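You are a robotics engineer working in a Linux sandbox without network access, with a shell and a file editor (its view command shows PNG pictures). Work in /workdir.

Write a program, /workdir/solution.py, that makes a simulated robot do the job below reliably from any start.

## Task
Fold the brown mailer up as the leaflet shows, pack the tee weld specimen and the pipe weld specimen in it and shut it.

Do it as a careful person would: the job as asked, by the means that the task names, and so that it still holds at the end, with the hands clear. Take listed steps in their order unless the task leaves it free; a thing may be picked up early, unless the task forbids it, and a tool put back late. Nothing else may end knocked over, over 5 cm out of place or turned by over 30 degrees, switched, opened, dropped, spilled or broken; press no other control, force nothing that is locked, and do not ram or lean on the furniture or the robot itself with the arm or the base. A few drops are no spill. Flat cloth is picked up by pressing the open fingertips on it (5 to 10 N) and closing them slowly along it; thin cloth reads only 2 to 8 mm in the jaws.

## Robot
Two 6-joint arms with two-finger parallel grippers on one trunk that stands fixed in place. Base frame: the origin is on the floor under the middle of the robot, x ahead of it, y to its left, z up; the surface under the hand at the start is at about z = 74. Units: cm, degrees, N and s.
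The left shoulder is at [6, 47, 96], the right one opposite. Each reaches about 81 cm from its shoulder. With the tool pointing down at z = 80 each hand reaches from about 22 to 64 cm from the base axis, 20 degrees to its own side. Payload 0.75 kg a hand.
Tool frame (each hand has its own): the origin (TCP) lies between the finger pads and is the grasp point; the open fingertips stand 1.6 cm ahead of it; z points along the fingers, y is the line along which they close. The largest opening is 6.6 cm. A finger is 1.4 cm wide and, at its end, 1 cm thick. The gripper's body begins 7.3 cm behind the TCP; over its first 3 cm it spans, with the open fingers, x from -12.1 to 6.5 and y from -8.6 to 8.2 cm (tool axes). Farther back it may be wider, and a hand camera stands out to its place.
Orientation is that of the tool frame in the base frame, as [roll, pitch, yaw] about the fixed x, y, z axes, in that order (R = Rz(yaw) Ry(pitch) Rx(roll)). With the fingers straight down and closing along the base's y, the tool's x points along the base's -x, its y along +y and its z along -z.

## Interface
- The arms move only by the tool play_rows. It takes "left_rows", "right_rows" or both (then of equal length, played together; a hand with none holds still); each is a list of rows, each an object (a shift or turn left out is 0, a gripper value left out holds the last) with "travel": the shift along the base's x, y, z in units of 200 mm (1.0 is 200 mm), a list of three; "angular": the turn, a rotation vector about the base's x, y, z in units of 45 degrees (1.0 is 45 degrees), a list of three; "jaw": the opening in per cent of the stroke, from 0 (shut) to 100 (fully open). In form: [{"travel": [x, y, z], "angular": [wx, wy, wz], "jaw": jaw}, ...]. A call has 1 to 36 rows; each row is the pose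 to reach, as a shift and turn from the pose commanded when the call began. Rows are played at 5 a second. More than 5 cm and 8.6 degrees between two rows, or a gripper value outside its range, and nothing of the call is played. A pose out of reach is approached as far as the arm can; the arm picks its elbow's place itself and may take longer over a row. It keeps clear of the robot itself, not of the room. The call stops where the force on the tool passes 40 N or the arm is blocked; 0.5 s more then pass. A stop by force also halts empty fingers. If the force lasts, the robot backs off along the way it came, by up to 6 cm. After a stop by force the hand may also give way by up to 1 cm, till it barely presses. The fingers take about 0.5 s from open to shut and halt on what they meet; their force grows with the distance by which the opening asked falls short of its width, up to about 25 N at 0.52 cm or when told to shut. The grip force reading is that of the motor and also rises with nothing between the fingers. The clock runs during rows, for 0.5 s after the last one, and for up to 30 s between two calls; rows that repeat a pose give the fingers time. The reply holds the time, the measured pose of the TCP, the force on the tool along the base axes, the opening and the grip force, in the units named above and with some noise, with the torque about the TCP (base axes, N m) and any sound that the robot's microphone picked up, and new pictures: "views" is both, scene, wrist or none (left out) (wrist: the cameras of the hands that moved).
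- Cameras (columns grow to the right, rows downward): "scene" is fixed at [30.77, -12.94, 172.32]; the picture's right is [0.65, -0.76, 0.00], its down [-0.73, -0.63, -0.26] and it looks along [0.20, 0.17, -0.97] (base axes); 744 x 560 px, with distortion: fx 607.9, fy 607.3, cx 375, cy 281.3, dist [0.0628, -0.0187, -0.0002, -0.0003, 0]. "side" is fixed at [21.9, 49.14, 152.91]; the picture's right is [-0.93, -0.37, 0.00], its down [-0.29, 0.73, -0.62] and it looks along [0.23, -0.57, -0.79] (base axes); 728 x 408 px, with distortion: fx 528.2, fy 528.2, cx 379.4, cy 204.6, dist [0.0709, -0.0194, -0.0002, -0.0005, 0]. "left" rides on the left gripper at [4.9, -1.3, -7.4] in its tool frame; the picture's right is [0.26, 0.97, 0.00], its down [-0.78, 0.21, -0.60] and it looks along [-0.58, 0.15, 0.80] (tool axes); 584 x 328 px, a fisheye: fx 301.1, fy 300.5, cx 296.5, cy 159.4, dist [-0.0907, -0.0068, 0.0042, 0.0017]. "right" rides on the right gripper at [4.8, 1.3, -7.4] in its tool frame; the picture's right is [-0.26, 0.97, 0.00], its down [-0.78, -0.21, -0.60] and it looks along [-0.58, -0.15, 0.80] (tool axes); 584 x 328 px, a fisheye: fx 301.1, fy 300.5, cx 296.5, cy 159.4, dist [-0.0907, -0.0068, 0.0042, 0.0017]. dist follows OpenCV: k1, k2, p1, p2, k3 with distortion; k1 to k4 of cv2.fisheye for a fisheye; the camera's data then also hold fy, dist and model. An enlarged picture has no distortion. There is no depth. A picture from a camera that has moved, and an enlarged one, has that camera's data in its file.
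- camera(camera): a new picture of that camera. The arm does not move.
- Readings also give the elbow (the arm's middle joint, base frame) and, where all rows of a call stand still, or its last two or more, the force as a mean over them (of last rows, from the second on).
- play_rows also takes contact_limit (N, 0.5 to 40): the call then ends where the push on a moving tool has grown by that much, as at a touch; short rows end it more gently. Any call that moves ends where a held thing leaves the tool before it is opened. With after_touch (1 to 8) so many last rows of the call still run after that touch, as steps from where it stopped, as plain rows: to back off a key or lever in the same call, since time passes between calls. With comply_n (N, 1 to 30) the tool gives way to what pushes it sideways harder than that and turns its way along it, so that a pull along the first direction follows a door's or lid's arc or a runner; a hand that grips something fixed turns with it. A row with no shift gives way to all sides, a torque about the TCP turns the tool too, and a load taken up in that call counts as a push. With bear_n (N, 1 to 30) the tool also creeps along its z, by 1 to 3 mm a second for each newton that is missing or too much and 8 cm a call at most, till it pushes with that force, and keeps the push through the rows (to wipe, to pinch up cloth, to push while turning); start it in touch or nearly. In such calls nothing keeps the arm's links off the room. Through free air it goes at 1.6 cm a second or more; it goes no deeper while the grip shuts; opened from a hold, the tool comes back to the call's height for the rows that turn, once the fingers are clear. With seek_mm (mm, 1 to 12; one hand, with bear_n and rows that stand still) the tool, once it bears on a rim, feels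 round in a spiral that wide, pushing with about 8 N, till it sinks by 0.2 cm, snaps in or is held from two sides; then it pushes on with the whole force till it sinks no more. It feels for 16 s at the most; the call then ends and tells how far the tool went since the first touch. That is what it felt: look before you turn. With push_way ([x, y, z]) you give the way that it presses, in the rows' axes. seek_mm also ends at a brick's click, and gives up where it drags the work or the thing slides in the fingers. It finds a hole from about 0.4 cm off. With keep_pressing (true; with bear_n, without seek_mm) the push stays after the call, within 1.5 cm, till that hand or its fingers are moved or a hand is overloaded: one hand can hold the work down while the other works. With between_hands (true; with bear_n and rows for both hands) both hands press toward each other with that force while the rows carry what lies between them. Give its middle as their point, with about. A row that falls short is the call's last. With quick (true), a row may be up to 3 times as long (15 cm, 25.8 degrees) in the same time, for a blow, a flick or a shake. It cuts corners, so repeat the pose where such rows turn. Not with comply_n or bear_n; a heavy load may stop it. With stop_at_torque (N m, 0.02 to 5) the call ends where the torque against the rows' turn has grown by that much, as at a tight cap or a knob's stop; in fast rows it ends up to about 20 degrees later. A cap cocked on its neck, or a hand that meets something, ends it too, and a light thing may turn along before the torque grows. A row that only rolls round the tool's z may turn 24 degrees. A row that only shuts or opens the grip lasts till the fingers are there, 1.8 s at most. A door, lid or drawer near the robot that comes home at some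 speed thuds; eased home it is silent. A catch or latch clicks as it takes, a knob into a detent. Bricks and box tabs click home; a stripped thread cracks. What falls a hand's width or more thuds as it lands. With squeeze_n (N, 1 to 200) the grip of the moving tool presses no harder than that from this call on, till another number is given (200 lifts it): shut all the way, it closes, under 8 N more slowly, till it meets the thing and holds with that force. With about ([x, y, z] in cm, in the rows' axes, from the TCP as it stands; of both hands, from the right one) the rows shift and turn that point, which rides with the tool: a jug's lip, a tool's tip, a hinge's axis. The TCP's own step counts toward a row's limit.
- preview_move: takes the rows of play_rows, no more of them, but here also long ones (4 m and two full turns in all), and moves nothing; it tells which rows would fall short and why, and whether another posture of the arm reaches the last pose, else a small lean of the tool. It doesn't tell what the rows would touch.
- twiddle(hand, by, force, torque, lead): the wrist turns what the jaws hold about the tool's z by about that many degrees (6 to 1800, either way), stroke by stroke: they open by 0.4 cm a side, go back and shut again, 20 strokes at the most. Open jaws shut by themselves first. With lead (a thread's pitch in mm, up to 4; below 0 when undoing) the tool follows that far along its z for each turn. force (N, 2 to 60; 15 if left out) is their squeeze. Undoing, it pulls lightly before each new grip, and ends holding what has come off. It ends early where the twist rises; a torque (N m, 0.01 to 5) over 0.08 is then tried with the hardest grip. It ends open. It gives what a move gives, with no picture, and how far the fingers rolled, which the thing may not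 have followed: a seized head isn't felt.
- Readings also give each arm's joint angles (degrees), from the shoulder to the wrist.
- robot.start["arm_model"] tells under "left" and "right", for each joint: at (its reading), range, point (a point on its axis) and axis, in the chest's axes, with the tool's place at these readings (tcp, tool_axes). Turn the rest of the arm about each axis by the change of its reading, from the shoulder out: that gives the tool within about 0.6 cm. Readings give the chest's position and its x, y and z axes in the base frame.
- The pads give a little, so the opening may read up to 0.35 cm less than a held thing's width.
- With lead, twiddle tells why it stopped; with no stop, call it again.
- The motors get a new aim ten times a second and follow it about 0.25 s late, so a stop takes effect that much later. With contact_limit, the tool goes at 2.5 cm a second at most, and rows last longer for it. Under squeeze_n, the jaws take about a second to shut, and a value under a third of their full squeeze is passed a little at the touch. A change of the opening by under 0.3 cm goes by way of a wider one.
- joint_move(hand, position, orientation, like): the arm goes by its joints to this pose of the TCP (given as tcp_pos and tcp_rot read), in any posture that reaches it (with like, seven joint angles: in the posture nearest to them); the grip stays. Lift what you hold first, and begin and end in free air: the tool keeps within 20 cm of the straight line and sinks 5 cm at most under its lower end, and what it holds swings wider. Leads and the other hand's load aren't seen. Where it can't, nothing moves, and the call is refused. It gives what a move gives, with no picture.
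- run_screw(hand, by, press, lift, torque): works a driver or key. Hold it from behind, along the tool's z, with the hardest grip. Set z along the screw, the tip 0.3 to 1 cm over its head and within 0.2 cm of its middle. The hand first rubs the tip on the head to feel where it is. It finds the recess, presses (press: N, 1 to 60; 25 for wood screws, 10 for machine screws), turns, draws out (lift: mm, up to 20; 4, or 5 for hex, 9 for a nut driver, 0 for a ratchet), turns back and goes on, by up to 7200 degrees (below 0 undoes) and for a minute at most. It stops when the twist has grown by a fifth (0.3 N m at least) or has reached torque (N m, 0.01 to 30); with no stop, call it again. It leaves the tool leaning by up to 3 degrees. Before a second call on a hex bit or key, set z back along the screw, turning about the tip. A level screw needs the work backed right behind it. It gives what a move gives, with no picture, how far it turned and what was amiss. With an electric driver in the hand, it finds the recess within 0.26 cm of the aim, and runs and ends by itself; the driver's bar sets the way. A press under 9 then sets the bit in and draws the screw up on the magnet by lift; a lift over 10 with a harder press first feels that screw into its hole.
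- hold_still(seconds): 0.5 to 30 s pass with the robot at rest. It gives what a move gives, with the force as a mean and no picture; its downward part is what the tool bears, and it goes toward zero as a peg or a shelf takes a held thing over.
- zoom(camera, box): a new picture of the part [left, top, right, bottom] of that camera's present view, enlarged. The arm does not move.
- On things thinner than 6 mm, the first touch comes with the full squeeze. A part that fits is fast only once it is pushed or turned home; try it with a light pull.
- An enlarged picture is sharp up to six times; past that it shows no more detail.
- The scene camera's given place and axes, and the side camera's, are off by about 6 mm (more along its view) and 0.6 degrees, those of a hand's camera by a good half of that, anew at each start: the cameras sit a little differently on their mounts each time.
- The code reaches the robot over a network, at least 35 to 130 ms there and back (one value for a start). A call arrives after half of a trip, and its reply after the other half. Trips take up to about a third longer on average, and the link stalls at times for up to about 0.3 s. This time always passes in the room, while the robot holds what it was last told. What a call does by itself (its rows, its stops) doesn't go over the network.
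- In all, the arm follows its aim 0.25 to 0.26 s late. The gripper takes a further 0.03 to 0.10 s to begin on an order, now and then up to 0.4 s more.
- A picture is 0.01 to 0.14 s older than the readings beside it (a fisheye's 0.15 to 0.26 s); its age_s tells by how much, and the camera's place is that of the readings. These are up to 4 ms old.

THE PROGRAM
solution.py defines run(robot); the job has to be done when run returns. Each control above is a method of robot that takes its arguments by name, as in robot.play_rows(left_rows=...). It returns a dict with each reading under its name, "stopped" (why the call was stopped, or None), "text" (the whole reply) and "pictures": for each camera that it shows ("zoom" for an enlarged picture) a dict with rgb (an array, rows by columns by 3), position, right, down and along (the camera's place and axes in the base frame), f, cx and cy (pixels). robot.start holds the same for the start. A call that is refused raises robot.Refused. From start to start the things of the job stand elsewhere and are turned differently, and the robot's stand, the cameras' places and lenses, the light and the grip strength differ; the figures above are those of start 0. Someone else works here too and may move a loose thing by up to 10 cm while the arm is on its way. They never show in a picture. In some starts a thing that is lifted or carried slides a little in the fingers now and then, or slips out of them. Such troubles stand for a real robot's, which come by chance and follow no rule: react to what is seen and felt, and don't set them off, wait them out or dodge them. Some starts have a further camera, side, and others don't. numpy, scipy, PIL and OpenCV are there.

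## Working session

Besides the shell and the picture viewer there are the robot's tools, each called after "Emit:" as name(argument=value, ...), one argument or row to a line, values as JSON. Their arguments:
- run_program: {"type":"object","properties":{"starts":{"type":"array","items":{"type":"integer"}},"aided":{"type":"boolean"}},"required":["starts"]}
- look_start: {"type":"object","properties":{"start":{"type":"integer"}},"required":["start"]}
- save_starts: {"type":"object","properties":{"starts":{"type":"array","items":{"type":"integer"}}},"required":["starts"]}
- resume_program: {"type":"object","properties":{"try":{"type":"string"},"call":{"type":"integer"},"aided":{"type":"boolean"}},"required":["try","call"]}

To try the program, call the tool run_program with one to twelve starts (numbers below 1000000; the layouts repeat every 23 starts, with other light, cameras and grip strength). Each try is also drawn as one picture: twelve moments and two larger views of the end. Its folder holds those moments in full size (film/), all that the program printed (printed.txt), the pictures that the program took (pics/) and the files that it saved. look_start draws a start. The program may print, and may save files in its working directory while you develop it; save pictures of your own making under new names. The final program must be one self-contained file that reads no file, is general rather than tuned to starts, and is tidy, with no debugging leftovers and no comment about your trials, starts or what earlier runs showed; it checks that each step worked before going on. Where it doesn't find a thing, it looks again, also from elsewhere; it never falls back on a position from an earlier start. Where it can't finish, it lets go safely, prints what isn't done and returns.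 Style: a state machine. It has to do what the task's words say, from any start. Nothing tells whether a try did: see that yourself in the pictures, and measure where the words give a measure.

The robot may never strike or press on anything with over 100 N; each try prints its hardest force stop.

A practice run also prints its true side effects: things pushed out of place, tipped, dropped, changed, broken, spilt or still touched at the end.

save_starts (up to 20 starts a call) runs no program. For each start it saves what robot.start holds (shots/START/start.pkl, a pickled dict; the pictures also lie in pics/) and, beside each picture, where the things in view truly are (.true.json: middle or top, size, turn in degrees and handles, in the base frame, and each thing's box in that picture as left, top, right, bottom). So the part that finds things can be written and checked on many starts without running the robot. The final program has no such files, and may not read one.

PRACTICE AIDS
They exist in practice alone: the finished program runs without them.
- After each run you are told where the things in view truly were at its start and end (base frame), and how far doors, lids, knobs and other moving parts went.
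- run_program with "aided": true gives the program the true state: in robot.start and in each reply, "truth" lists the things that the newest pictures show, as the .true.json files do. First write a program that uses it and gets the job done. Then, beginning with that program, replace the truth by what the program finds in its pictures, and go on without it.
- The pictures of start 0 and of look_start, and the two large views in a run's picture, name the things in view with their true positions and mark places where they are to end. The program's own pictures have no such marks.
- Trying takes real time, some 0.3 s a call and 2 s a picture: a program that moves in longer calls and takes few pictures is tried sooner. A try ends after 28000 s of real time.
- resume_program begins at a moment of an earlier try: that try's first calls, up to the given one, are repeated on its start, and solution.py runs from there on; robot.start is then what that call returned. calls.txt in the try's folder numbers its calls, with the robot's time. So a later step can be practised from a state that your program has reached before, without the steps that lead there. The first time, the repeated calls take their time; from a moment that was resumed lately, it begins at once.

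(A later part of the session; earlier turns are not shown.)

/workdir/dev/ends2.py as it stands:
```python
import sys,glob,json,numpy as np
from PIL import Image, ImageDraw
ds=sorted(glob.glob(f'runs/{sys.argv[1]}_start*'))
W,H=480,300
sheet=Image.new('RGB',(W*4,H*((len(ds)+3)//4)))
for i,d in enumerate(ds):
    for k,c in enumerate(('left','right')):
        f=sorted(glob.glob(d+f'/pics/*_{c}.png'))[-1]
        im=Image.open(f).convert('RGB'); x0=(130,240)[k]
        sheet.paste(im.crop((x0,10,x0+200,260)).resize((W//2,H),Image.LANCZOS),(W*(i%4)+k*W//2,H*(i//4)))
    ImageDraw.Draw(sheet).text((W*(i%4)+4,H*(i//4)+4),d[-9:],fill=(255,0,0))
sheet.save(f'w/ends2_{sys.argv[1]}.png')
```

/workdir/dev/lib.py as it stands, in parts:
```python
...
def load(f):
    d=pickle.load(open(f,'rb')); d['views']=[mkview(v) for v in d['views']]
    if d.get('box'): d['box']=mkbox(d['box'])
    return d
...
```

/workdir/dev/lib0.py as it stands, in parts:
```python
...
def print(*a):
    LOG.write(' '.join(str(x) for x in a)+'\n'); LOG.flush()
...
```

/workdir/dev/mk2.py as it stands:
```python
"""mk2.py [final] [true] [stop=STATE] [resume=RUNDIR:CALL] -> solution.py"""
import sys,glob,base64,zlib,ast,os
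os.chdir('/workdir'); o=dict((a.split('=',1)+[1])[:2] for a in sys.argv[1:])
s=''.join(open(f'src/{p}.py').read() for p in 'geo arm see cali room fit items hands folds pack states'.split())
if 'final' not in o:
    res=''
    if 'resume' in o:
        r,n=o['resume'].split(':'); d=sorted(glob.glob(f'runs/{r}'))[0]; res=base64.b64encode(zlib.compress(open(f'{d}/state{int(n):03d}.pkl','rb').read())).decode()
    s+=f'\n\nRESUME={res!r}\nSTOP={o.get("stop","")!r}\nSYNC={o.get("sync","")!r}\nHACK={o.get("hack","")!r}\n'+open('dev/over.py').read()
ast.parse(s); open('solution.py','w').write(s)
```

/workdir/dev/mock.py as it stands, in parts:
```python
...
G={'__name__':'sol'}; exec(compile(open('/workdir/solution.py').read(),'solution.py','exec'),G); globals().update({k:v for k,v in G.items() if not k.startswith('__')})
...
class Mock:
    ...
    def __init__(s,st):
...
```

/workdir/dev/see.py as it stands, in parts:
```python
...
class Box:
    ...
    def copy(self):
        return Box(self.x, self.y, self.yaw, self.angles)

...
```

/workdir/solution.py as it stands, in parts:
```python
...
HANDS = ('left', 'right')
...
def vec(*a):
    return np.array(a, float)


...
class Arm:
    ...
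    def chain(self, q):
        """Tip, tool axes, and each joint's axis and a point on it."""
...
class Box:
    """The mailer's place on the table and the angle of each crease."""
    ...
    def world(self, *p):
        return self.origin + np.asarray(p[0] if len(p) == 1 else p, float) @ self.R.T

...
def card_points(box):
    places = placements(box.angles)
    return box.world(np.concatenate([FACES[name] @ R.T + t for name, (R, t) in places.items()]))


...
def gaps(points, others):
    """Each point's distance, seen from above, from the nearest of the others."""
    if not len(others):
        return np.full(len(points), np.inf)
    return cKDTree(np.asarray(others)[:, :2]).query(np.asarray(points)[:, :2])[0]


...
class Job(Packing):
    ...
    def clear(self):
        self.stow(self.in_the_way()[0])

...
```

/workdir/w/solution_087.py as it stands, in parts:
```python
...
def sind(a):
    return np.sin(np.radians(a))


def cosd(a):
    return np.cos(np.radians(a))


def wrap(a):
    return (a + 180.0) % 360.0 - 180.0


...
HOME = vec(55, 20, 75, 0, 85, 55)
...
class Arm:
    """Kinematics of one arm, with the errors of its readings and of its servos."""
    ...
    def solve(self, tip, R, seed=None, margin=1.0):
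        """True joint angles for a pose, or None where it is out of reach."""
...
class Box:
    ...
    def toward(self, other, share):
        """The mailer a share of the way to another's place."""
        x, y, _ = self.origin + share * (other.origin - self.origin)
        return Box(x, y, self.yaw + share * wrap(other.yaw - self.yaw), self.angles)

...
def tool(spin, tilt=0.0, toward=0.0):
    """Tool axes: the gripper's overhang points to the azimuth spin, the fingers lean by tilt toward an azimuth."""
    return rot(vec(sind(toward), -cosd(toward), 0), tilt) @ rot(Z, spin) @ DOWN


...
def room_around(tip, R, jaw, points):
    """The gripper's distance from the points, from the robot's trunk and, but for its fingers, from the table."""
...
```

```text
truly, parts that move: brown mailer left inner wall turns from 90 (shut) to 0 (open) degrees: -0 at the start, -0 to 109.6 on the way, 96.7 at the end; brown mailer left wall top turns from 90 (shut) to 0 (open) degrees: -0 at the start, -0.8 to 98.4 on the way, 82.5 at the end; brown mailer left outer wall turns from 90 (shut) to 0 (open) degrees: -0 at the start, -0.1 to 89.9 on the way, 89.6 at the end; brown mailer left back ear turns from 90 (shut) to 0 (open) degrees: 0 at the start, -28.7 to 148.3 on the way, 89.5 at the end; brown mailer left front ear turns from 90 (shut) to 0 (open) degrees: -0 at the start, -54.4 to 154.6 on the way, 89.5 at the end; brown mailer left lid wing turns from 90 (shut) to 0 (open) degrees: 0 at the start, 0 to 156.3 on the way, 92.2 at the end; brown mailer right outer wall turns from 90 (shut) to 0 (open) degrees: -0 at the start, -0.1 to 90.4 on the way, 89.6 at the end; brown mailer right wall top turns from 90 (shut) to 0 (open) degrees: -0 at the start, -0 to 99.3 on the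 way, 84.2 at the end

start 1023: the program ran to its end; ended at 1082 s after 502 calls; force stops 0; side effects: none; picture: runs/088_start1023/film.png
truly, at the start (base frame, cm): brown mailer middle [35.3, -15.4, 74.1], turned -72.0 degrees; tee weld specimen middle [48.9, -28.1, 74.8], turned 68.0 degrees; brown mailer inside top [35.7, -15.3, 74.3], turned -72.0 degrees; pipe weld specimen middle [54.2, 16.6, 74.8], turned -142.0 degrees; brown mailer right inner wall middle [41.2, -33.3, 74.1], turned to -0.0 degrees (shut 90.0, open 0.0); brown mailer right wall top middle [40.2, -30.2, 74.1], turned to -0.0 degrees (shut 90.0, open 0.0); brown mailer right outer wall middle [39.2, -27.1, 74.1], turned to -0.0 degrees (shut 90.0, open 0.0); brown mailer right back ear middle [46.4, -23.6, 74.1], turned to 0.0 degrees (shut 90.0, open 0.0); brown mailer right front ear middle [31.3, -28.6, 74.1], turned to -0.0 degrees (shut 90.0, open 0.0); brown mailer right lid wing middle [53.8, -20.2, 74.1], turned to 0.0 degrees (shut 90.0, open 0.0); brown mailer back wall middle [43.1, -12.9, 74.1], turned to -0.0 degrees (shut 90.0, open 0.0); brown mailer front wall middle [27.7, -17.9, 74.1], turned to 0.0 degrees (shut 90.0, open 0.0); brown mailer left inner wall middle [29.5, 2.4, 74.1], turned to -0.0 degrees (shut 90.0, open 0.0); brown mailer lid middle [50.6, -10.4, 74.1], turned to -0.0 degrees (shut 90.0, open 0.0); brown mailer left wall top middle [30.5, -0.6, 74.1], turned to -0.0 degrees (shut 90.0, open 0.0); brown mailer left outer wall middle [31.5, -3.7, 74.1], turned to -0.0 degrees (shut 90.0, open 0.0)
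truly, at the end (base frame, cm): brown mailer middle [37.6, 0.6, 74.1], turned -91.0 degrees; tee weld specimen middle [37.0, -2.6, 75.1], turned -1.0 degrees; brown mailer inside top [38.0, 0.5, 74.3], turned -91.0 degrees; pipe weld specimen middle [36.5, 3.8, 75.1], turned -158.0 degrees; brown mailer left wall top middle [37.7, 9.6, 80.1], turned to 83.5 degrees (shut 90.0, open 0.0); brown mailer right wall top middle [37.4, -8.5, 80.1], turned to 82.8 degrees (shut 90.0, open 0.0); brown mailer left front ear middle [34.8, 9.6, 77.0], turned to 89.4 degrees (shut 90.0, open 0.0); brown mailer left outer wall middle [37.7, 9.9, 77.1], turned to 89.6 degrees (shut 90.0, open 0.0); brown mailer right front ear middle [34.5, -8.4, 77.0], turned to 89.5 degrees (shut 90.0, open 0.0); brown mailer left inner wall middle [37.7, 9.2, 77.3], turned to 95.8 degrees (shut 90.0, open 0.0); brown mailer right outer wall middle [37.4, -8.8, 77.1], turned to 89.6 degrees (shut 90.0, open 0.0); brown mailer left lid wing middle [37.8, 8.6, 77.7], turned to 95.4 degrees (shut 90.0, open 0.0); brown mailer right lid wing middle [37.6, -7.7, 77.7], turned to 89.0 degrees (shut 90.0, open 0.0); brown mailer right inner wall middle [37.4, -8.1, 77.3], turned to 96.4 degrees (shut 90.0, open 0.0); brown mailer left back ear middle [40.5, 9.5, 76.9], turned to 89.5 degrees (shut 90.0, open 0.0); brown mailer right back ear middle [40.3, -8.5, 76.9], turned to 89.5 degrees (shut 90.0, open 0.0)
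truly, parts that move: brown mailer right inner wall turns from 90 (shut) to 0 (open) degrees: -0 at the start, -0 to 109.6 on the way, 96.4 at the end; brown mailer right wall top turns from 90 (shut) to 0 (open) degrees: -0 at the start, -0 to 98.8 on the way, 82.8 at the end; brown mailer right outer wall turns from 90 (shut) to 0 (open) degrees: -0 at the start, -0.1 to 90.4 on the way, 89.6 at the end; brown mailer right back ear turns from 90 (shut) to 0 (open) degrees: 0 at the start, -28.9 to 143.3 on the way, 89.5 at the end; brown mailer right front ear turns from 90 (shut) to 0 (open) degrees: -0 at the start, -43 to 158.6 on the way, 89.5 at the end; brown mailer right lid wing turns from 90 (shut) to 0 (open) degrees: 0 at the start, -17.3 to 149.4 on the way, 89 at the end; brown mailer back wall turns from 90 (shut) to 0 (open) degrees: -0 at the start, -0 to 148.5 on the way, 91.1 at the end; brown mailer front wall turns from 90 (shut) to 0 (open) degrees: 0 at the start, 0 to 152.1 on the way, 89.1 at the end
```

```bash
cd /workdir; cat runs/088_start*/printed.txt | head; python3 dev/ends2.py 088
python3 - <<'E'
import glob
for d in sorted(glob.glob('/workdir/runs/08[78]_start*')):
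    L=[l.split() for l in open(d+'/calls.txt')]
    print(d[-9:], [(l[0],l[1]) for l in L[2:] if l[3]=='joint_move'])
E
sed -n 60,200p runs/088_start1020/calls.txt | awk '{printf "%s:%s %s; ",$1,$2,substr($4,1,4)}'
```

```text
start1000 [('337', '760.5'), ('340', '764.2'), ('479', '1060.4')]
start1001 [('297', '644.6'), ('324', '707.4')]
start1002 [('107', '167.5'), ('108', '168.3'), ('331', '701.0')]
start1003 [('527', '1094.7'), ('541', '1135.3')]
start1004 []
start1005 [('286', '613.4')]
start1006 [('301', '654.7')]
start1007 [('342', '734.6'), ('344', '736.6')]
start1008 [('355', '764.0'), ('499', '1058.9'), ('513', '1099.9')]
start1009 [('273', '609.8')]
start1010 [('335', '715.0'), ('514', '1085.7')]
start1011 [('324', '694.6'), ('352', '758.0'), ('355', '761.7'), ('442', '926.1')]
start1012 [('480', '1004.1'), ('494', '1044.7')]
start1013 [('336', '729.1'), ('338', '730.8')]
start1014 [('466', '989.3'), ('480', '1031.0')]
start1015 []
start1016 [('360', '764.4')]
start1017 [('338', '703.4')]
start1018 [('335', '730.8')]
start1019 [('355', '742.9')]
start1020 [('159', '259.6'), ('160', '260.4')]
start1021 [('289', '628.9'), ('463', '987.3')]
start1022 []
start1023 []
60:91.8 hold; 61:91.9 came; 62:93.6 play; 63:94.9 hold; 64:95.0 came; 65:98.1 play; 66:99.5 hold; 67:99.6 came; 68:101.9 play; 69:102.5 zoom; 70:107.3 play; 71:108.2 play; 72:108.3 came; 73:109.2 play; 74:109.4 zoom; 75:110.4 zoom; 76:113.7 play; 77:115.0 hold; 78:115.2 came; 79:116.7 play; 80:118.0 hold; 81:118.2 came; 82:119.3 play; 83:120.4 hold; 84:121.9 play; 85:124.2 play; 86:125.4 play; 87:129.1 play; 88:130.6 play; 89:132.2 play; 90:135.1 play; 91:145.3 play; 92:146.6 hold; 93:146.8 came; 94:148.1 play; 95:149.4 hold; 96:149.6 came; 97:150.5 play; 98:151.7 hold; 99:152.9 play; 100:154.3 play;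 101:156.6 play; 102:157.8 play; 103:161.3 play; 104:164.2 play; 105:166.1 play; 106:172.8 play; 107:176.4 play; 108:177.8 play; 109:178.9 hold; 110:180.2 play; 111:181.4 play; 112:182.7 play; 113:184.3 play; 114:190.1 play; 115:192.1 play; 116:195.0 play; 117:196.3 hold; 118:196.5 came; 119:196.6 came; 120:196.8 zoom; 121:201.6 play; 122:203.2 play; 123:204.3 hold; 124:205.9 play; 125:209.2 play; 126:211.3 play; 127:214.3 play; 128:215.7 hold; 129:215.8 came; 130:216.0 came; 131:216.2 zoom; 132:221.2 play; 133:222.6 play; 134:223.7 hold; 135:225.0 play; 136:226.2 play; 137:227.4 play; 138:229.1 play; 139:230.9 play; 140:233.0 play; 141:235.9 play; 142:237.2 hold; 143:237.4 came; 144:237.5 came; 145:237.7 zoom; 146:243.4 play; 147:244.5 play; 148:245.6 hold; 149:246.9 play; 150:248.1 play; 151:249.4 play; 152:251.0 play; 153:252.1 play; 154:253.2 hold; 155:254.5 play; 156:255.7 play; 157:257.2 play; 158:258.7 play; 159:259.6 join; 160:260.4 join; 161:263.0 play; 162:265.7 play; 163:269.6 play; 164:270.9 hold; 165:271.1 came; 166:271.2 came; 167:271.4 zoom; 168:276.6 play; 169:276.8 zoom; 170:277.8 zoom; 171:281.4 play; 172:282.4 play; 173:283.6 hold; 174:284.8 play; 175:286.5 play; 176:287.5 play; 177:288.6 hold; 178:289.9 play; 179:291.1 play; 180:292.6 play; 181:294.0 play; 182:295.1 play; 183:296.9 play; 184:298.7 play; 185:299.8 play; 186:300.8 play; 187:301.6 play; 188:302.4 play; 189:303.3 play; 190:304.3 play; 191:308.9 hold; 192:311.0 play; 193:312.3 play; 194:316.4 play; 195:317.8 hold; 196:317.9 came; 197:318.1 came; 198:318.3 zoom; 199:324.5 play; 200:325.5 play; 
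```

View /workdir/w/ends2_088.png

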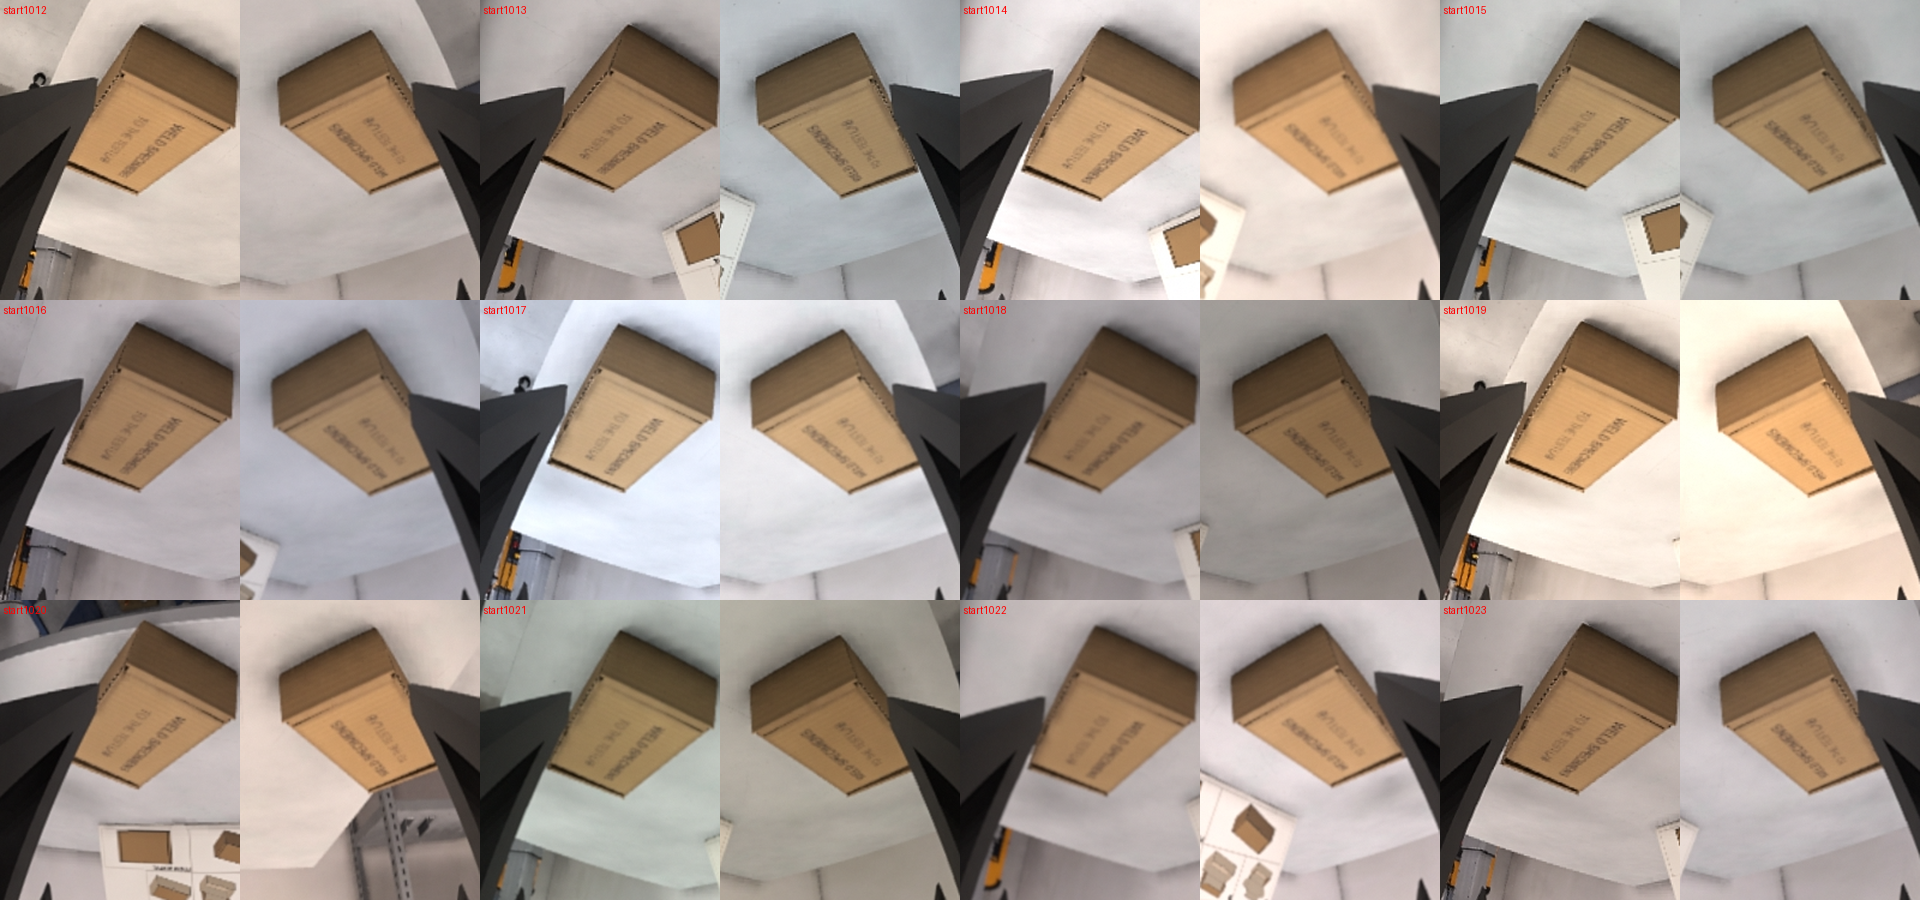

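```bash
cd /workdir && cat dev/mock.py; python3 - <<'E'
import glob,json,pickle
seen={}
for d in sorted(glob.glob('/workdir/shots/*')):
    n=int(d.split('/')[-1])
    if n%23 in seen: continue
    t={}
    for f in glob.glob(d+'/pics/*.true.json'):
        j=json.load(open(f)); j=j if isinstance(j,list) else j.get('things',j)
        for x in j: t[x['name']]=x
    seen[n%23]=t
for k in sorted(seen):
    t=seen[k]
    print(k,*['%s(%.0f %.0f %.0f)'%(n[:5],*t[n]['centre'][:2],t[n]['yaw']) for n in ('brown mailer','tee weld specimen','pipe weld specimen','mailer leaflet') if n in t])
E
```

```text
"""Kinematic stand-in: python3 dev/mock.py START  (runs solution.py in w/mock)"""
import sys,os,pickle,json,copy
WD='/workdir/w/mock'+(sys.argv[1] if len(sys.argv)>2 else ''); os.makedirs(WD,exist_ok=True); os.chdir(WD)
G={'__name__':'sol'}; exec(compile(open('/workdir/solution.py').read(),'solution.py','exec'),G); globals().update({k:v for k,v in G.items() if not k.startswith('__')})
class Refused(Exception): pass
class Mock:
    Refused=Refused
    def __init__(s,st):
        s.start=pickle.load(open(f'/workdir/shots/{st}/start.pkl','rb')); s.t=0; s.n=0; s.np=0
        s.things=json.load(open(f'/workdir/shots/{st}/pics/000_scene.true.json'))['things']; s.start['truth']=s.things
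        t=[t for t in s.things if t['name']=='brown mailer'][0]; s.box=Box(*t['centre'][:2],t['yaw'])
        s.a={h:Arm(h,s.start) for h in HANDS}; s.cmd={h:a.read for h,a in s.a.items()}; s.q={h:a.q.copy() for h,a in s.a.items()}; s.jaw={h:6.6 for h in HANDS}
        s.mount={}
        for h,a in s.a.items():
            v=View(s.start['pictures'][h]); p,R=a.read; s.mount[h]=((v.position-p)@R,R.T@v.axes)
        s.trace=[]; s.boxes={}
    def reply(s,text='click'):
        r=dict(stopped=None,text=text,clock=s.t,pictures={},truth=s.things); s.n+=1
        for h,a in s.a.items():
            p,R=a.chain(s.q[h])[:2]; p[2]=max(p[2],74.0+1.0*abs(R[2,1])*(1+s.jaw[h]/2)+0.7*abs(R[2,0]))
            r.update({h+'_tcp_pos':list(p-1.6*R[:,2]),h+'_tcp_rot':list(Rotation.from_matrix(R).as_euler('xyz',degrees=True)),h+'_joint angles':list(np.insert(s.q[h],2,0)),h+'_finger_gap':max(s.jaw[h],getattr(s,'width',0.3)),h+'_ft_force':[0,0,0],h+'_gripper_force':0})
        return r
    def joint_move(s,hand,position,orientation,like=None):
        R=from_euler(orientation); p=vec(*position)+1.6*R[:,2]; q=s.a[hand].solve(p,R,vec(*like)[JOINTS],0)
        assert q is not None; s.q[hand]=q; s.cmd[hand]=(p,R); s.t+=2; return s.reply()
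    def play_rows(s,left_rows=None,right_rows=None,views=None,**k):
        json.dumps([left_rows,right_rows,k]); out={}
        for h,rows in (('left',left_rows),('right',right_rows)):
            if rows is None: continue
            assert 1<=len(rows)<=36; p0,R0=s.cmd[h]; p0=p0-1.6*R0[:,2]; pl,Rl=p0,R0; out[h]=[]
            for r in rows:
                p=p0+20*vec(*r['travel']); R=rot_of(np.radians(45*vec(*r['angular'])))@R0
                assert np.linalg.norm(p-pl)<=5 and np.degrees(np.linalg.norm(rotvec(R@Rl.T)))<=8.6,'row too long'; pl,Rl=p,R
                q=s.a[h].solve(p+1.6*R[:,2],R,s.q[h],0); assert q is not None,('reach',h,p); s.q[h]=q; s.jaw[h]=r['jaw']*.066; s.cmd[h]=(p+1.6*R[:,2],R); out[h].append((*s.cmd[h],s.jaw[h],q))
        assert len({len(v) for v in out.values()})==1
        n=len(next(iter(out.values())))
        for i in range(n): s.trace.append({h:out[h][i] if h in out else (*s.cmd[h],s.jaw[h],s.q[h]) for h in HANDS}|{'tag':G.get('TAG',[''])[0],'call':s.n+1})
        s.t+=0.5+0.2*n; r=s.reply()
        if views in('wrist','both'): r['pictures']={h:s.pic(h) for h in out}
        return r
    def hold_still(s,seconds): s.t+=seconds; return s.reply()
    def pic(s,cam,box=None):
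        p=dict(s.start['pictures'][cam]); s.np+=1
        if cam in HANDS:
            t,R=s.a[cam].chain(s.q[cam])[:2]; ax=R@s.mount[cam][1]; p.update(position=t+R@s.mount[cam][0],right=ax[:,0],down=ax[:,1],along=ax[:,2])
        if box is not None:
            k=744/(box[2]-box[0]); p=dict(p,f=p['f']*k,fy=None,cx=(p['cx']-box[0])*k,cy=(p['cy']-box[1])*k,dist=None,model=None,rgb=np.zeros((int((box[3]-box[1])*k),744,3),np.uint8))
        v=View(p); im=np.full_like(p['rgb'],200); pl=placements(s.box.angles)
        for n in NAMES:
            P=s.box.world(edge_points(PANELS[n][3],0.1)[0]@pl[n][0].T+pl[n][1]); cv2.fillPoly(im,[np.round(np.clip(v.project(P),-3e3,3e3)*16).astype(np.int32)],(190,150,100),cv2.LINE_AA,4)
        p['rgb']=im; return p
    def camera(s,camera): s.n+=1; return dict(pictures={camera:s.pic(camera)},text='',truth=s.things)
    def zoom(s,camera,box): s.n+=1; return dict(pictures={'zoom':s.pic(camera,box)},text='',truth=s.things)
G['Arm'].order_for=lambda self,q,way: self.chain(q-self.offset)[:2]
m=Mock(int(sys.argv[1])); G['MOCK']=m; G['run'](m); print('calls',m.n,'pictures',m.np,'time',round(m.t))
if len(sys.argv)<3 or sys.argv[2]=='c': exec(open('/workdir/dev/clear.py').read())
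if os.environ.get('ELBOW'):
    cal={}
    for l in open('log.txt'):
        mm=re.match(r'  (\S+) #(\d+)',l)
        if mm: cal[int(mm.group(2))]=mm.group(1)
    worst={}
    for f in m.trace:
        for h in HANDS:
            k=(f['tag'],cal.get(f['call'],'?'),h); worst[k]=min(worst.get(k,99),f[h][3][1])
    print([(k,round(v)) for k,v in worst.items() if v<float(os.environ['ELBOW'])])
0 brown(36 0 -89) tee w(48 -25 -33) pipe (61 22 99)
1 brown(27 -9 -60) tee w(42 -26 -11) pipe (41 13 -50)
2 brown(29 -6 -89) tee w(42 -26 108) pipe (51 16 -28)
3 brown(29 -3 -72) tee w(44 -32 138) pipe (52 14 30)
4 brown(33 -2 -75) tee w(52 -22 96) pipe (54 25 24)
5 brown(39 -2 -52) tee w(63 -19 -164) pipe (54 22 105)
6 brown(35 -5 -116) tee w(37 -37 137) pipe (60 18 57)
7 brown(38 -12 -103) tee w(52 -33 -21) pipe (52 22 -51)
8 brown(38 -1 -160) tee w(40 -32 20) pipe (70 19 9)
9 brown(33 -14 -78) tee w(52 -40 -166) pipe (44 14 -90)
10 brown(30 7 -91) tee w(39 -12 169) pipe (49 45 128)
11 brown(35 -15 -72) tee w(49 -28 68) pipe (54 17 -142)
12 brown(29 1 -61) tee w(52 -25 -125) pipe (52 18 140)
13 brown(28 -14 -96) tee w(36 -38 -56) pipe (55 16 127)
14 brown(36 -0 -88) tee w(54 -17 -37) pipe (53 17 166)
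15 brown(29 -0 -125) tee w(32 -30 70) pipe (54 36 -165)
16 brown(31 6 -100) tee w(48 -20 165) pipe (55 38 22)
17 brown(32 2 -92) tee w(46 -20 8) pipe (54 19 -102)
18 brown(38 -5 -118) tee w(63 -26 -124) pipe (61 15 -105)
19 brown(30 -4 -79) tee w(58 -27 175) pipe (58 26 164)
20 brown(33 -1 -79) tee w(51 -30 -18) pipe (54 24 116)
21 brown(35 -13 -73) tee w(53 -26 -75) pipe (50 17 11)
22 brown(33 7 -60) tee w(58 -16 -97) pipe (58 34 127)
```

```bash
cd /workdir && cp solution.py w/solution_final_keep.py && python3 dev/mk2.py 'stop=lifting the lid' && cp solution.py w/sol_mock.py && cp w/solution_final_keep.py solution.py && cat > dev/mockr.py <<'E'
"""random layouts in the kinematic mock: mockr.py FIRST LAST"""
import sys,os,re
src=open('/workdir/dev/mock.py').read().split("G['Arm'].order_for")[0].replace("/workdir/solution.py","/workdir/w/sol_mock.py")
exec(src)
G['Arm'].order_for=lambda self,q,way: self.chain(q-self.offset)[:2]
T0=G['Table']
for seed in range(int(sys.argv[1]),int(sys.argv[2])):
    r=np.random.default_rng(seed); st=[0,2,3,14,17,19,20][seed%7]
    m=Mock(st); old=copy.deepcopy(m.box)
    while True:
        b=Box(r.uniform(25,41),r.uniform(-16,16),r.uniform(-170,-10))
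        if card_points(b)[:,0].min()>12: break
    its=[]
    for s in (1,-1):
        while True:
            p=b.world(s*r.uniform(15,36),r.uniform(0,28),0) if r.random()<.7 else vec(r.uniform(30,70),-s*r.uniform(10,46),74)
            if 4<gaps([p],card_points(b))[0] and 28<p[0]<71 and abs(p[1])<47 and np.hypot(p[0],p[1])<73 and (not its or np.linalg.norm(p-its[0])>12) and np.hypot(p[0]-6,abs(p[1])-47)<70: break
        its.append(p)
    if r.random()<.3: its=its[::-1]
    m.box=b
    m.things=[dict(name='brown mailer',centre=[b.x,b.y,74.1],yaw=b.yaw,tilt=0)]+[dict(name=n+' weld specimen',centre=[*p[:2],74.8],yaw=r.uniform(-180,180),tilt=0) for n,p in zip(('tee','pipe'),its)]
    m.start['truth']=m.things
    G['Table']=type('Table',(T0,),{'__init__':lambda s,v,box: T0.__init__(s,v,old)})
    G['LOG']=open(f'log{seed}.txt','w'); G['LATEST'].clear(); G['MOCK']=m
    try: G['run'](m)
    except Exception as e: print('EXC',repr(e))
    G['LOG'].flush(); L=open(f'log{seed}.txt').read().split('\n')
    print(seed,'box(%.0f %.0f %.0f)'%(b.x,b.y,b.yaw),'tee(%.0f %.0f) pipe(%.0f %.0f)'%(*its[0][:2],*its[1][:2]),''.join(l[3] for l in L if l.startswith('>>')),'j2min %.0f'%min(f[h][3][1] for f in m.trace for h in HANDS),*dict.fromkeys(l[:110] for l in L if l.startswith(('!! trou','== G','== C'))),flush=True)
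E
(OMP_NUM_THREADS=1 timeout 550 python3 dev/mockr.py 0 30 > w/mr0.txt 2>&1 & OMP_NUM_THREADS=1 timeout 550 python3 dev/mockr.py 30 60 > w/mr1.txt 2>&1; wait); cat w/mr0.txt w/mr1.txt | cut -c1-260; cmp solution.py w/solution_087.py && echo same
```

```text
0 box(35 -7 -163) tee(31 36) pipe(63 -10) cfmssssssssss j2min -26 !! trouble: the left hand cannot follow the mailer @ ['drag', 'drag_path'] == GAVE UP it did not work in 10 tries squaring the blank
1 box(33 14 -147) tee(42 -25) pipe(67 19) cfmmsr j2min -14
2 box(36 2 -146) tee(56 -25) pipe(50 35) cfsr j2min -14
3 box(34 -13 -101) tee(51 -35) pipe(53 7) cfmsr j2min -14
4 box(40 0 -14) tee(45 37) pipe(37 -41) cfsr j2min -14
5 box(38 10 -88) tee(56 -18) pipe(38 43) cfmsr j2min -14
6 box(34 -5 -111) tee(59 9) pipe(37 -45) cfmsr j2min -14
7 box(35 13 -46) tee(67 14) pipe(28 40) cfmmmmmm j2min -26 !! trouble: the tee specimen is out of reach @ ['clear', 'stow', 'pick', 'hover', 'grip_for', 'grip_for'] == GAVE UP it did not work in 6 tries making room
8 box(30 16 -119) tee(65 -24) pipe(59 21) cfmmsr j2min -14
9 box(39 -7 -73) tee(59 -43) pipe(56 32) cfsr j2min -14
10 box(40 -9 -37) tee(63 -22) pipe(63 22) cfmmsr j2min -14
11 box(27 -0 -74) tee(57 -10) pipe(48 24) cfmsr j2min -14
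12 box(36 -12 -27) tee(30 -29) pipe(46 18) cfmmsr j2min -14
13 box(39 11 -40) tee(69 21) pipe(44 41) cfmmmmmm j2min -19 !! trouble: the tee specimen is out of reach @ ['clear', 'stow', 'pick', 'hover', 'grip_for', 'grip_for'] == GAVE UP it did not work in 6 tries making room
14 box(38 -4 -58) tee(56 -30) pipe(59 27) cfmsr j2min -14
15 box(36 10 -115) tee(28 -16) pipe(51 41) cfmsr j2min -14
16 box(34 -2 -155) tee(37 35) pipe(64 -12) cfmsr j2min -17
17 box(39 -11 -81) tee(54 20) pipe(52 -28) cfmsr j2min -14
18 box(31 7 -125) tee(36 -23) pipe(64 21) cfmmsr j2min -14
19 box(32 14 -126) tee(35 -16) pipe(52 21) cfmmsr j2min -14
20 box(32 4 -127) tee(63 -10) pipe(53 10) cfmmsr j2min -14
21 box(37 3 -56) tee(38 -41) pipe(41 36) cfsr j2min -14
22 box(35 -1 -12) tee(63 -12) pipe(59 36) cfmsr j2min -14
23 box(36 5 -149) tee(61 8) pipe(29 -23) cfmmsr j2min -14
24 box(30 -3 -78) tee(51 -26) pipe(33 37) cfsr j2min -14
25 box(41 9 -151) tee(31 -14) pipe(65 20) cfmmsr j2min -17
26 box(36 10 -82) tee(54 -6) pipe(42 37) cfmsr j2min -14
27 box(36 -6 -151) tee(66 -21) pipe(48 33) cfmsr j2min -17
28 box(39 12 -47) tee(43 -39) pipe(33 45) cfsr j2min -14
29 box(26 0 -87) tee(64 33) pipe(45 -30) cfmsr j2min -14
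30 box(34 9 -31) tee(55 10) pipe(54 37) cfmsr j2min -14
31 box(39 -14 -62) tee(54 -39) pipe(55 15) cfmsr j2min -14
32 box(28 2 -110) tee(43 -35) pipe(57 40) cfsr j2min -14
33 box(29 3 -113) tee(52 -17) pipe(62 11) cfmmsr j2min -14
34 box(35 -1 -44) tee(66 -29) pipe(37 41) cfmsr j2min -14
35 box(40 -13 -170) tee(40 -45) pipe(39 13) cfmssssssssss j2min -19 !! trouble: the left hand cannot follow the mailer @ ['drag', 'drag_path'] == GAVE UP it did not work in 10 tries squaring the blank
36 box(31 6 -88) tee(39 -27) pipe(42 28) cfmsr j2min -14
37 box(36 5 -159) tee(60 -7) pipe(43 -26) cfmmsr j2min -17
38 box(33 -8 -55) tee(54 -36) pipe(50 26) cfsr j2min -14
39 box(33 1 -148) tee(35 41) pipe(30 -32) cfmsr j2min -14
40 box(37 6 -19) tee(30 38) pipe(63 15) cfmsr j2min -14
41 box(40 9 -150) tee(64 -23) pipe(70 20) cfmmsr j2min -14
42 box(37 -2 -33) tee(66 12) pipe(32 32) cfmmmmmm j2min -20 !! trouble: the tee specimen is out of reach @ ['clear', 'stow', 'pick', 'hover', 'grip_for', 'grip_for'] == GAVE UP it did not work in 6 tries making room
43 box(35 -15 -167) tee(54 -44) pipe(31 14) cfmssssssssss j2min -26 !! trouble: the left hand cannot follow the mailer @ ['drag', 'drag_path'] == GAVE UP it did not work in 10 tries squaring the blank
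44 box(27 -8 -105) tee(36 -41) pipe(51 9) cfmsr j2min -14
45 box(34 1 -48) tee(50 -38) pipe(54 25) cfmsr j2min -14
46 box(39 -14 -126) tee(50 36) pipe(36 -42) cfsr j2min -14
47 box(37 8 -96) tee(54 40) pipe(42 -28) cfsr j2min -14
48 box(31 3 -88) tee(52 30) pipe(56 -25) cfmsr j2min -14
49 box(31 3 -107) tee(38 -34) pipe(65 24) cfmsr j2min -14
50 box(38 11 -82) tee(45 39) pipe(39 -33) cfsr j2min -14
51 box(40 -6 -129) tee(36 -47) pipe(38 25) cfmsr j2min -14
52 box(35 2 -87) tee(66 27) pipe(63 -23) cfmmr j2min -14
53 box(40 -13 -63) tee(35 21) pipe(57 -36) cfmsr j2min -14
54 box(34 -13 -97) tee(49 36) pipe(58 -34) cfsr j2min -14
55 box(38 12 -135) tee(66 16) pipe(35 -21) cfmmsr j2min -14
56 box(37 -15 -13) tee(44 17) pipe(33 -41) cfmsr j2min -14
57 box(36 -1 -35) tee(65 -12) pipe(28 21) cfmmmmmm j2min -21 !! trouble: the tee specimen is out of reach @ ['clear', 'stow', 'pick', 'hover', 'grip_for', 'grip_for'] == GAVE UP it did not work in 6 tries making room
58 box(30 12 -131) tee(29 -11) pipe(51 20) cfmsr j2min -14
59 box(34 10 -151) tee(47 -35) pipe(68 24) cfmsr j2min -16
same
```

```bash
cd /workdir && cat > w/t1.py <<'E'
import pickle,sys
exec(open('/workdir/w/solution_087.py').read())
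st=pickle.load(open('/workdir/shots/0/start.pkl','rb'))
L,Rr=Arm('left',st),Arm('right',st)
for b in (Box(35,-7,-163),Box(40,-13,-170),Box(35,-15,-167)):
    goal=Box(35,0,-90); turn=np.clip(wrap(goal.yaw-b.yaw),-80,80)
    stages=[b.toward(goal,f) for f in np.linspace(0,1,4+int(abs(turn)/8))]
    for x,y in [(14,0),(11.3,8),(10.5,16.5),(11.3,-8),(5,-8),(0,-8)]:
        pts=[s.world(-x,y,0) for s in stages]; o=[]
        for tilt in (0,12,24,36,45):
            R=tool(0,tilt,-55); o.append(''.join('x' if L.solve(p,R,HOME,8) is None else 'r' if room_around(p,R,0,np.empty((0,3)))<=.3 else '.' for p in pts))
        print(round(b.x),round(b.y),b.yaw,(x,y),pts[0][:2].round(),*o)
print('tee reach: share of yaws with a grip, by distance from the shoulder')
for off in ((0,),(0,22,-22)):
  for d in (58,60,62,64,66,68,70,72):
    row=[]
    for az in (-15,-30,-45):
        p=vec(6+d*cosd(az),47+d*sind(az),74); n=0
        for yaw in range(0,90,10):
            n+=any(all(q is not None and q[4]>20 for q in [L.solve(p+(0.5+h)*Z,tool(yaw+k+o,t,yaw+k+o+180),HOME,6) for h in (0,9)]) for k in (0,90,180,270) for o in off for t in (16,0,-16,32,-32,42))
        row.append(n)
    print(off,d,row)
E
OMP_NUM_THREADS=1 python3 w/t1.py
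```

```text
35 -7 -163 (14, 0) [48. -3.] xxxxx........ xx........... ............. ............. rrrrrrrrrrrrr
35 -7 -163 (11.3, 8) [ 48. -11.] xxxxxxxxx.... xxxxxxx...... xxxxx........ xxx.......... xxrrrrrrrrrrr
35 -7 -163 (10.5, 16.5) [ 50. -20.] xxxxxxxxxxxxx xxxxxxxxxxx.. xxxxxxxxx.... xxxxxxxx..... xxxxxxxrrrrrr
35 -7 -163 (11.3, -8) [43.  4.] ............. ............. ............. .......xxxxxx rrrrrxxxxxxxx
35 -7 -163 (5, -8) [37.  2.] ............. ............. ............. .x.........rr xxxxxxxxrrrrr
35 -7 -163 (0, -8) [33.  1.] ............. ............. ............. ..xxxxxxxxxxx rrrrrrrrrrrrr
40 -13 -170 (14, 0) [ 54. -11.] xxxxxxx....... xxxxxx........ xxxx.......... xxx........... xxrrrrrrrrrrrr
40 -13 -170 (11.3, 8) [ 53. -19.] xxxxxxxxxxx... xxxxxxxxx..... xxxxxxxx...... xxxxxx........ xxxxxxrrrrrrrr
40 -13 -170 (10.5, 16.5) [ 53. -27.] xxxxxxxxxxxxxx xxxxxxxxxxxx.. xxxxxxxxxxx... xxxxxxxxxx.... xxxxxxxxxrrrrr
40 -13 -170 (11.3, -8) [50. -3.] xxxx.......... xx............ x............. .........xxxxx rrrrrrrxxxxxxx
40 -13 -170 (5, -8) [44. -4.] xxxx.......... x............. .............. .......x....rr rrxxxxxxxxrrrr
40 -13 -170 (0, -8) [39. -5.] xxx........... .............. .............. ...........rxx rrrrrrrrrrrrrr
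35 -15 -167 (14, 0) [ 49. -12.] xxxxxx....... xxxxx........ xxx.......... xx........... xxrrrrrrrrrrr
35 -15 -167 (11.3, 8) [ 48. -20.] xxxxxxxxxx... xxxxxxxx..... xxxxxxx...... xxxxx........ xxxxxrrrrrrrr
35 -15 -167 (10.5, 16.5) [ 49. -29.] xxxxxxxxxxxxx xxxxxxxxxxx.. xxxxxxxxxx... xxxxxxxxx.... xxxxxxxxrrrrr
35 -15 -167 (11.3, -8) [44. -5.] xxx.......... x............ ............. ......xxxxxxx rrrxxxxxxxxxx
35 -15 -167 (5, -8) [38. -6.] xxx.......... ............. ............. ......xx...rr xrrrrrrrrrrrr
35 -15 -167 (0, -8) [33. -7.] xxx.......... ............. ............. ........rrrrx xxrrrrrrrrrrr
tee reach: share of yaws with a grip, by distance from the shoulder
(0,) 58 [9, 9, 9]
(0,) 60 [9, 9, 9]
(0,) 62 [9, 9, 9]
(0,) 64 [9, 9, 9]
(0,) 66 [8, 9, 8]
(0,) 68 [6, 7, 6]
(0,) 70 [2, 2, 2]
(0,) 72 [0, 0, 0]
(0, 22, -22) 58 [9, 9, 9]
(0, 22, -22) 60 [9, 9, 9]
(0, 22, -22) 62 [9, 9, 9]
(0, 22, -22) 64 [9, 9, 9]
(0, 22, -22) 66 [9, 9, 9]
(0, 22, -22) 68 [9, 9, 9]
(0, 22, -22) 70 [6, 6, 6]
(0, 22, -22) 72 [0, 0, 0]
```

```bash
cd /workdir; cmp solution.py w/solution_087.py && echo same; wc -l solution.py src/*.py; diff -rq src w/src_086; ls dev | head -100
```

```text
same
  2108 solution.py
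   291 src/arm.py
    66 src/cali.py
   184 src/fit.py
   482 src/folds.py
   224 src/geo.py
   205 src/hands.py
   129 src/items.py
   155 src/pack.py
    54 src/room.py
   143 src/see.py
   175 src/states.py
  4216 total
all.txt
arm.py
bs.py
cal.py
cal2.py
cal3.py
cal4.py
cal5.py
cali.py
cl.py
clear.py
dbg.py
dj.py
e1.py
e2.py
e3.py
e4.py
ends.py
ends2.py
expo.py
fit.py
geo.py
grip.py
items.py
l.sh
lay.py
lib.py
lib0.py
ll.py
mk.py
mk.sh
mk2.py
mock.py
mockr.py
mont.py
over.py
reach.py
room.py
s2.py
search.py
see.py
show.sh
shut.py
sub.py
t_cal.py
t_find.py
t_fit.py
t_fit2.py
t_grip.py
t_lag.py
t_look.py
task.py
task2.py
task3.py
task4.py
walls.py
wings.py
```

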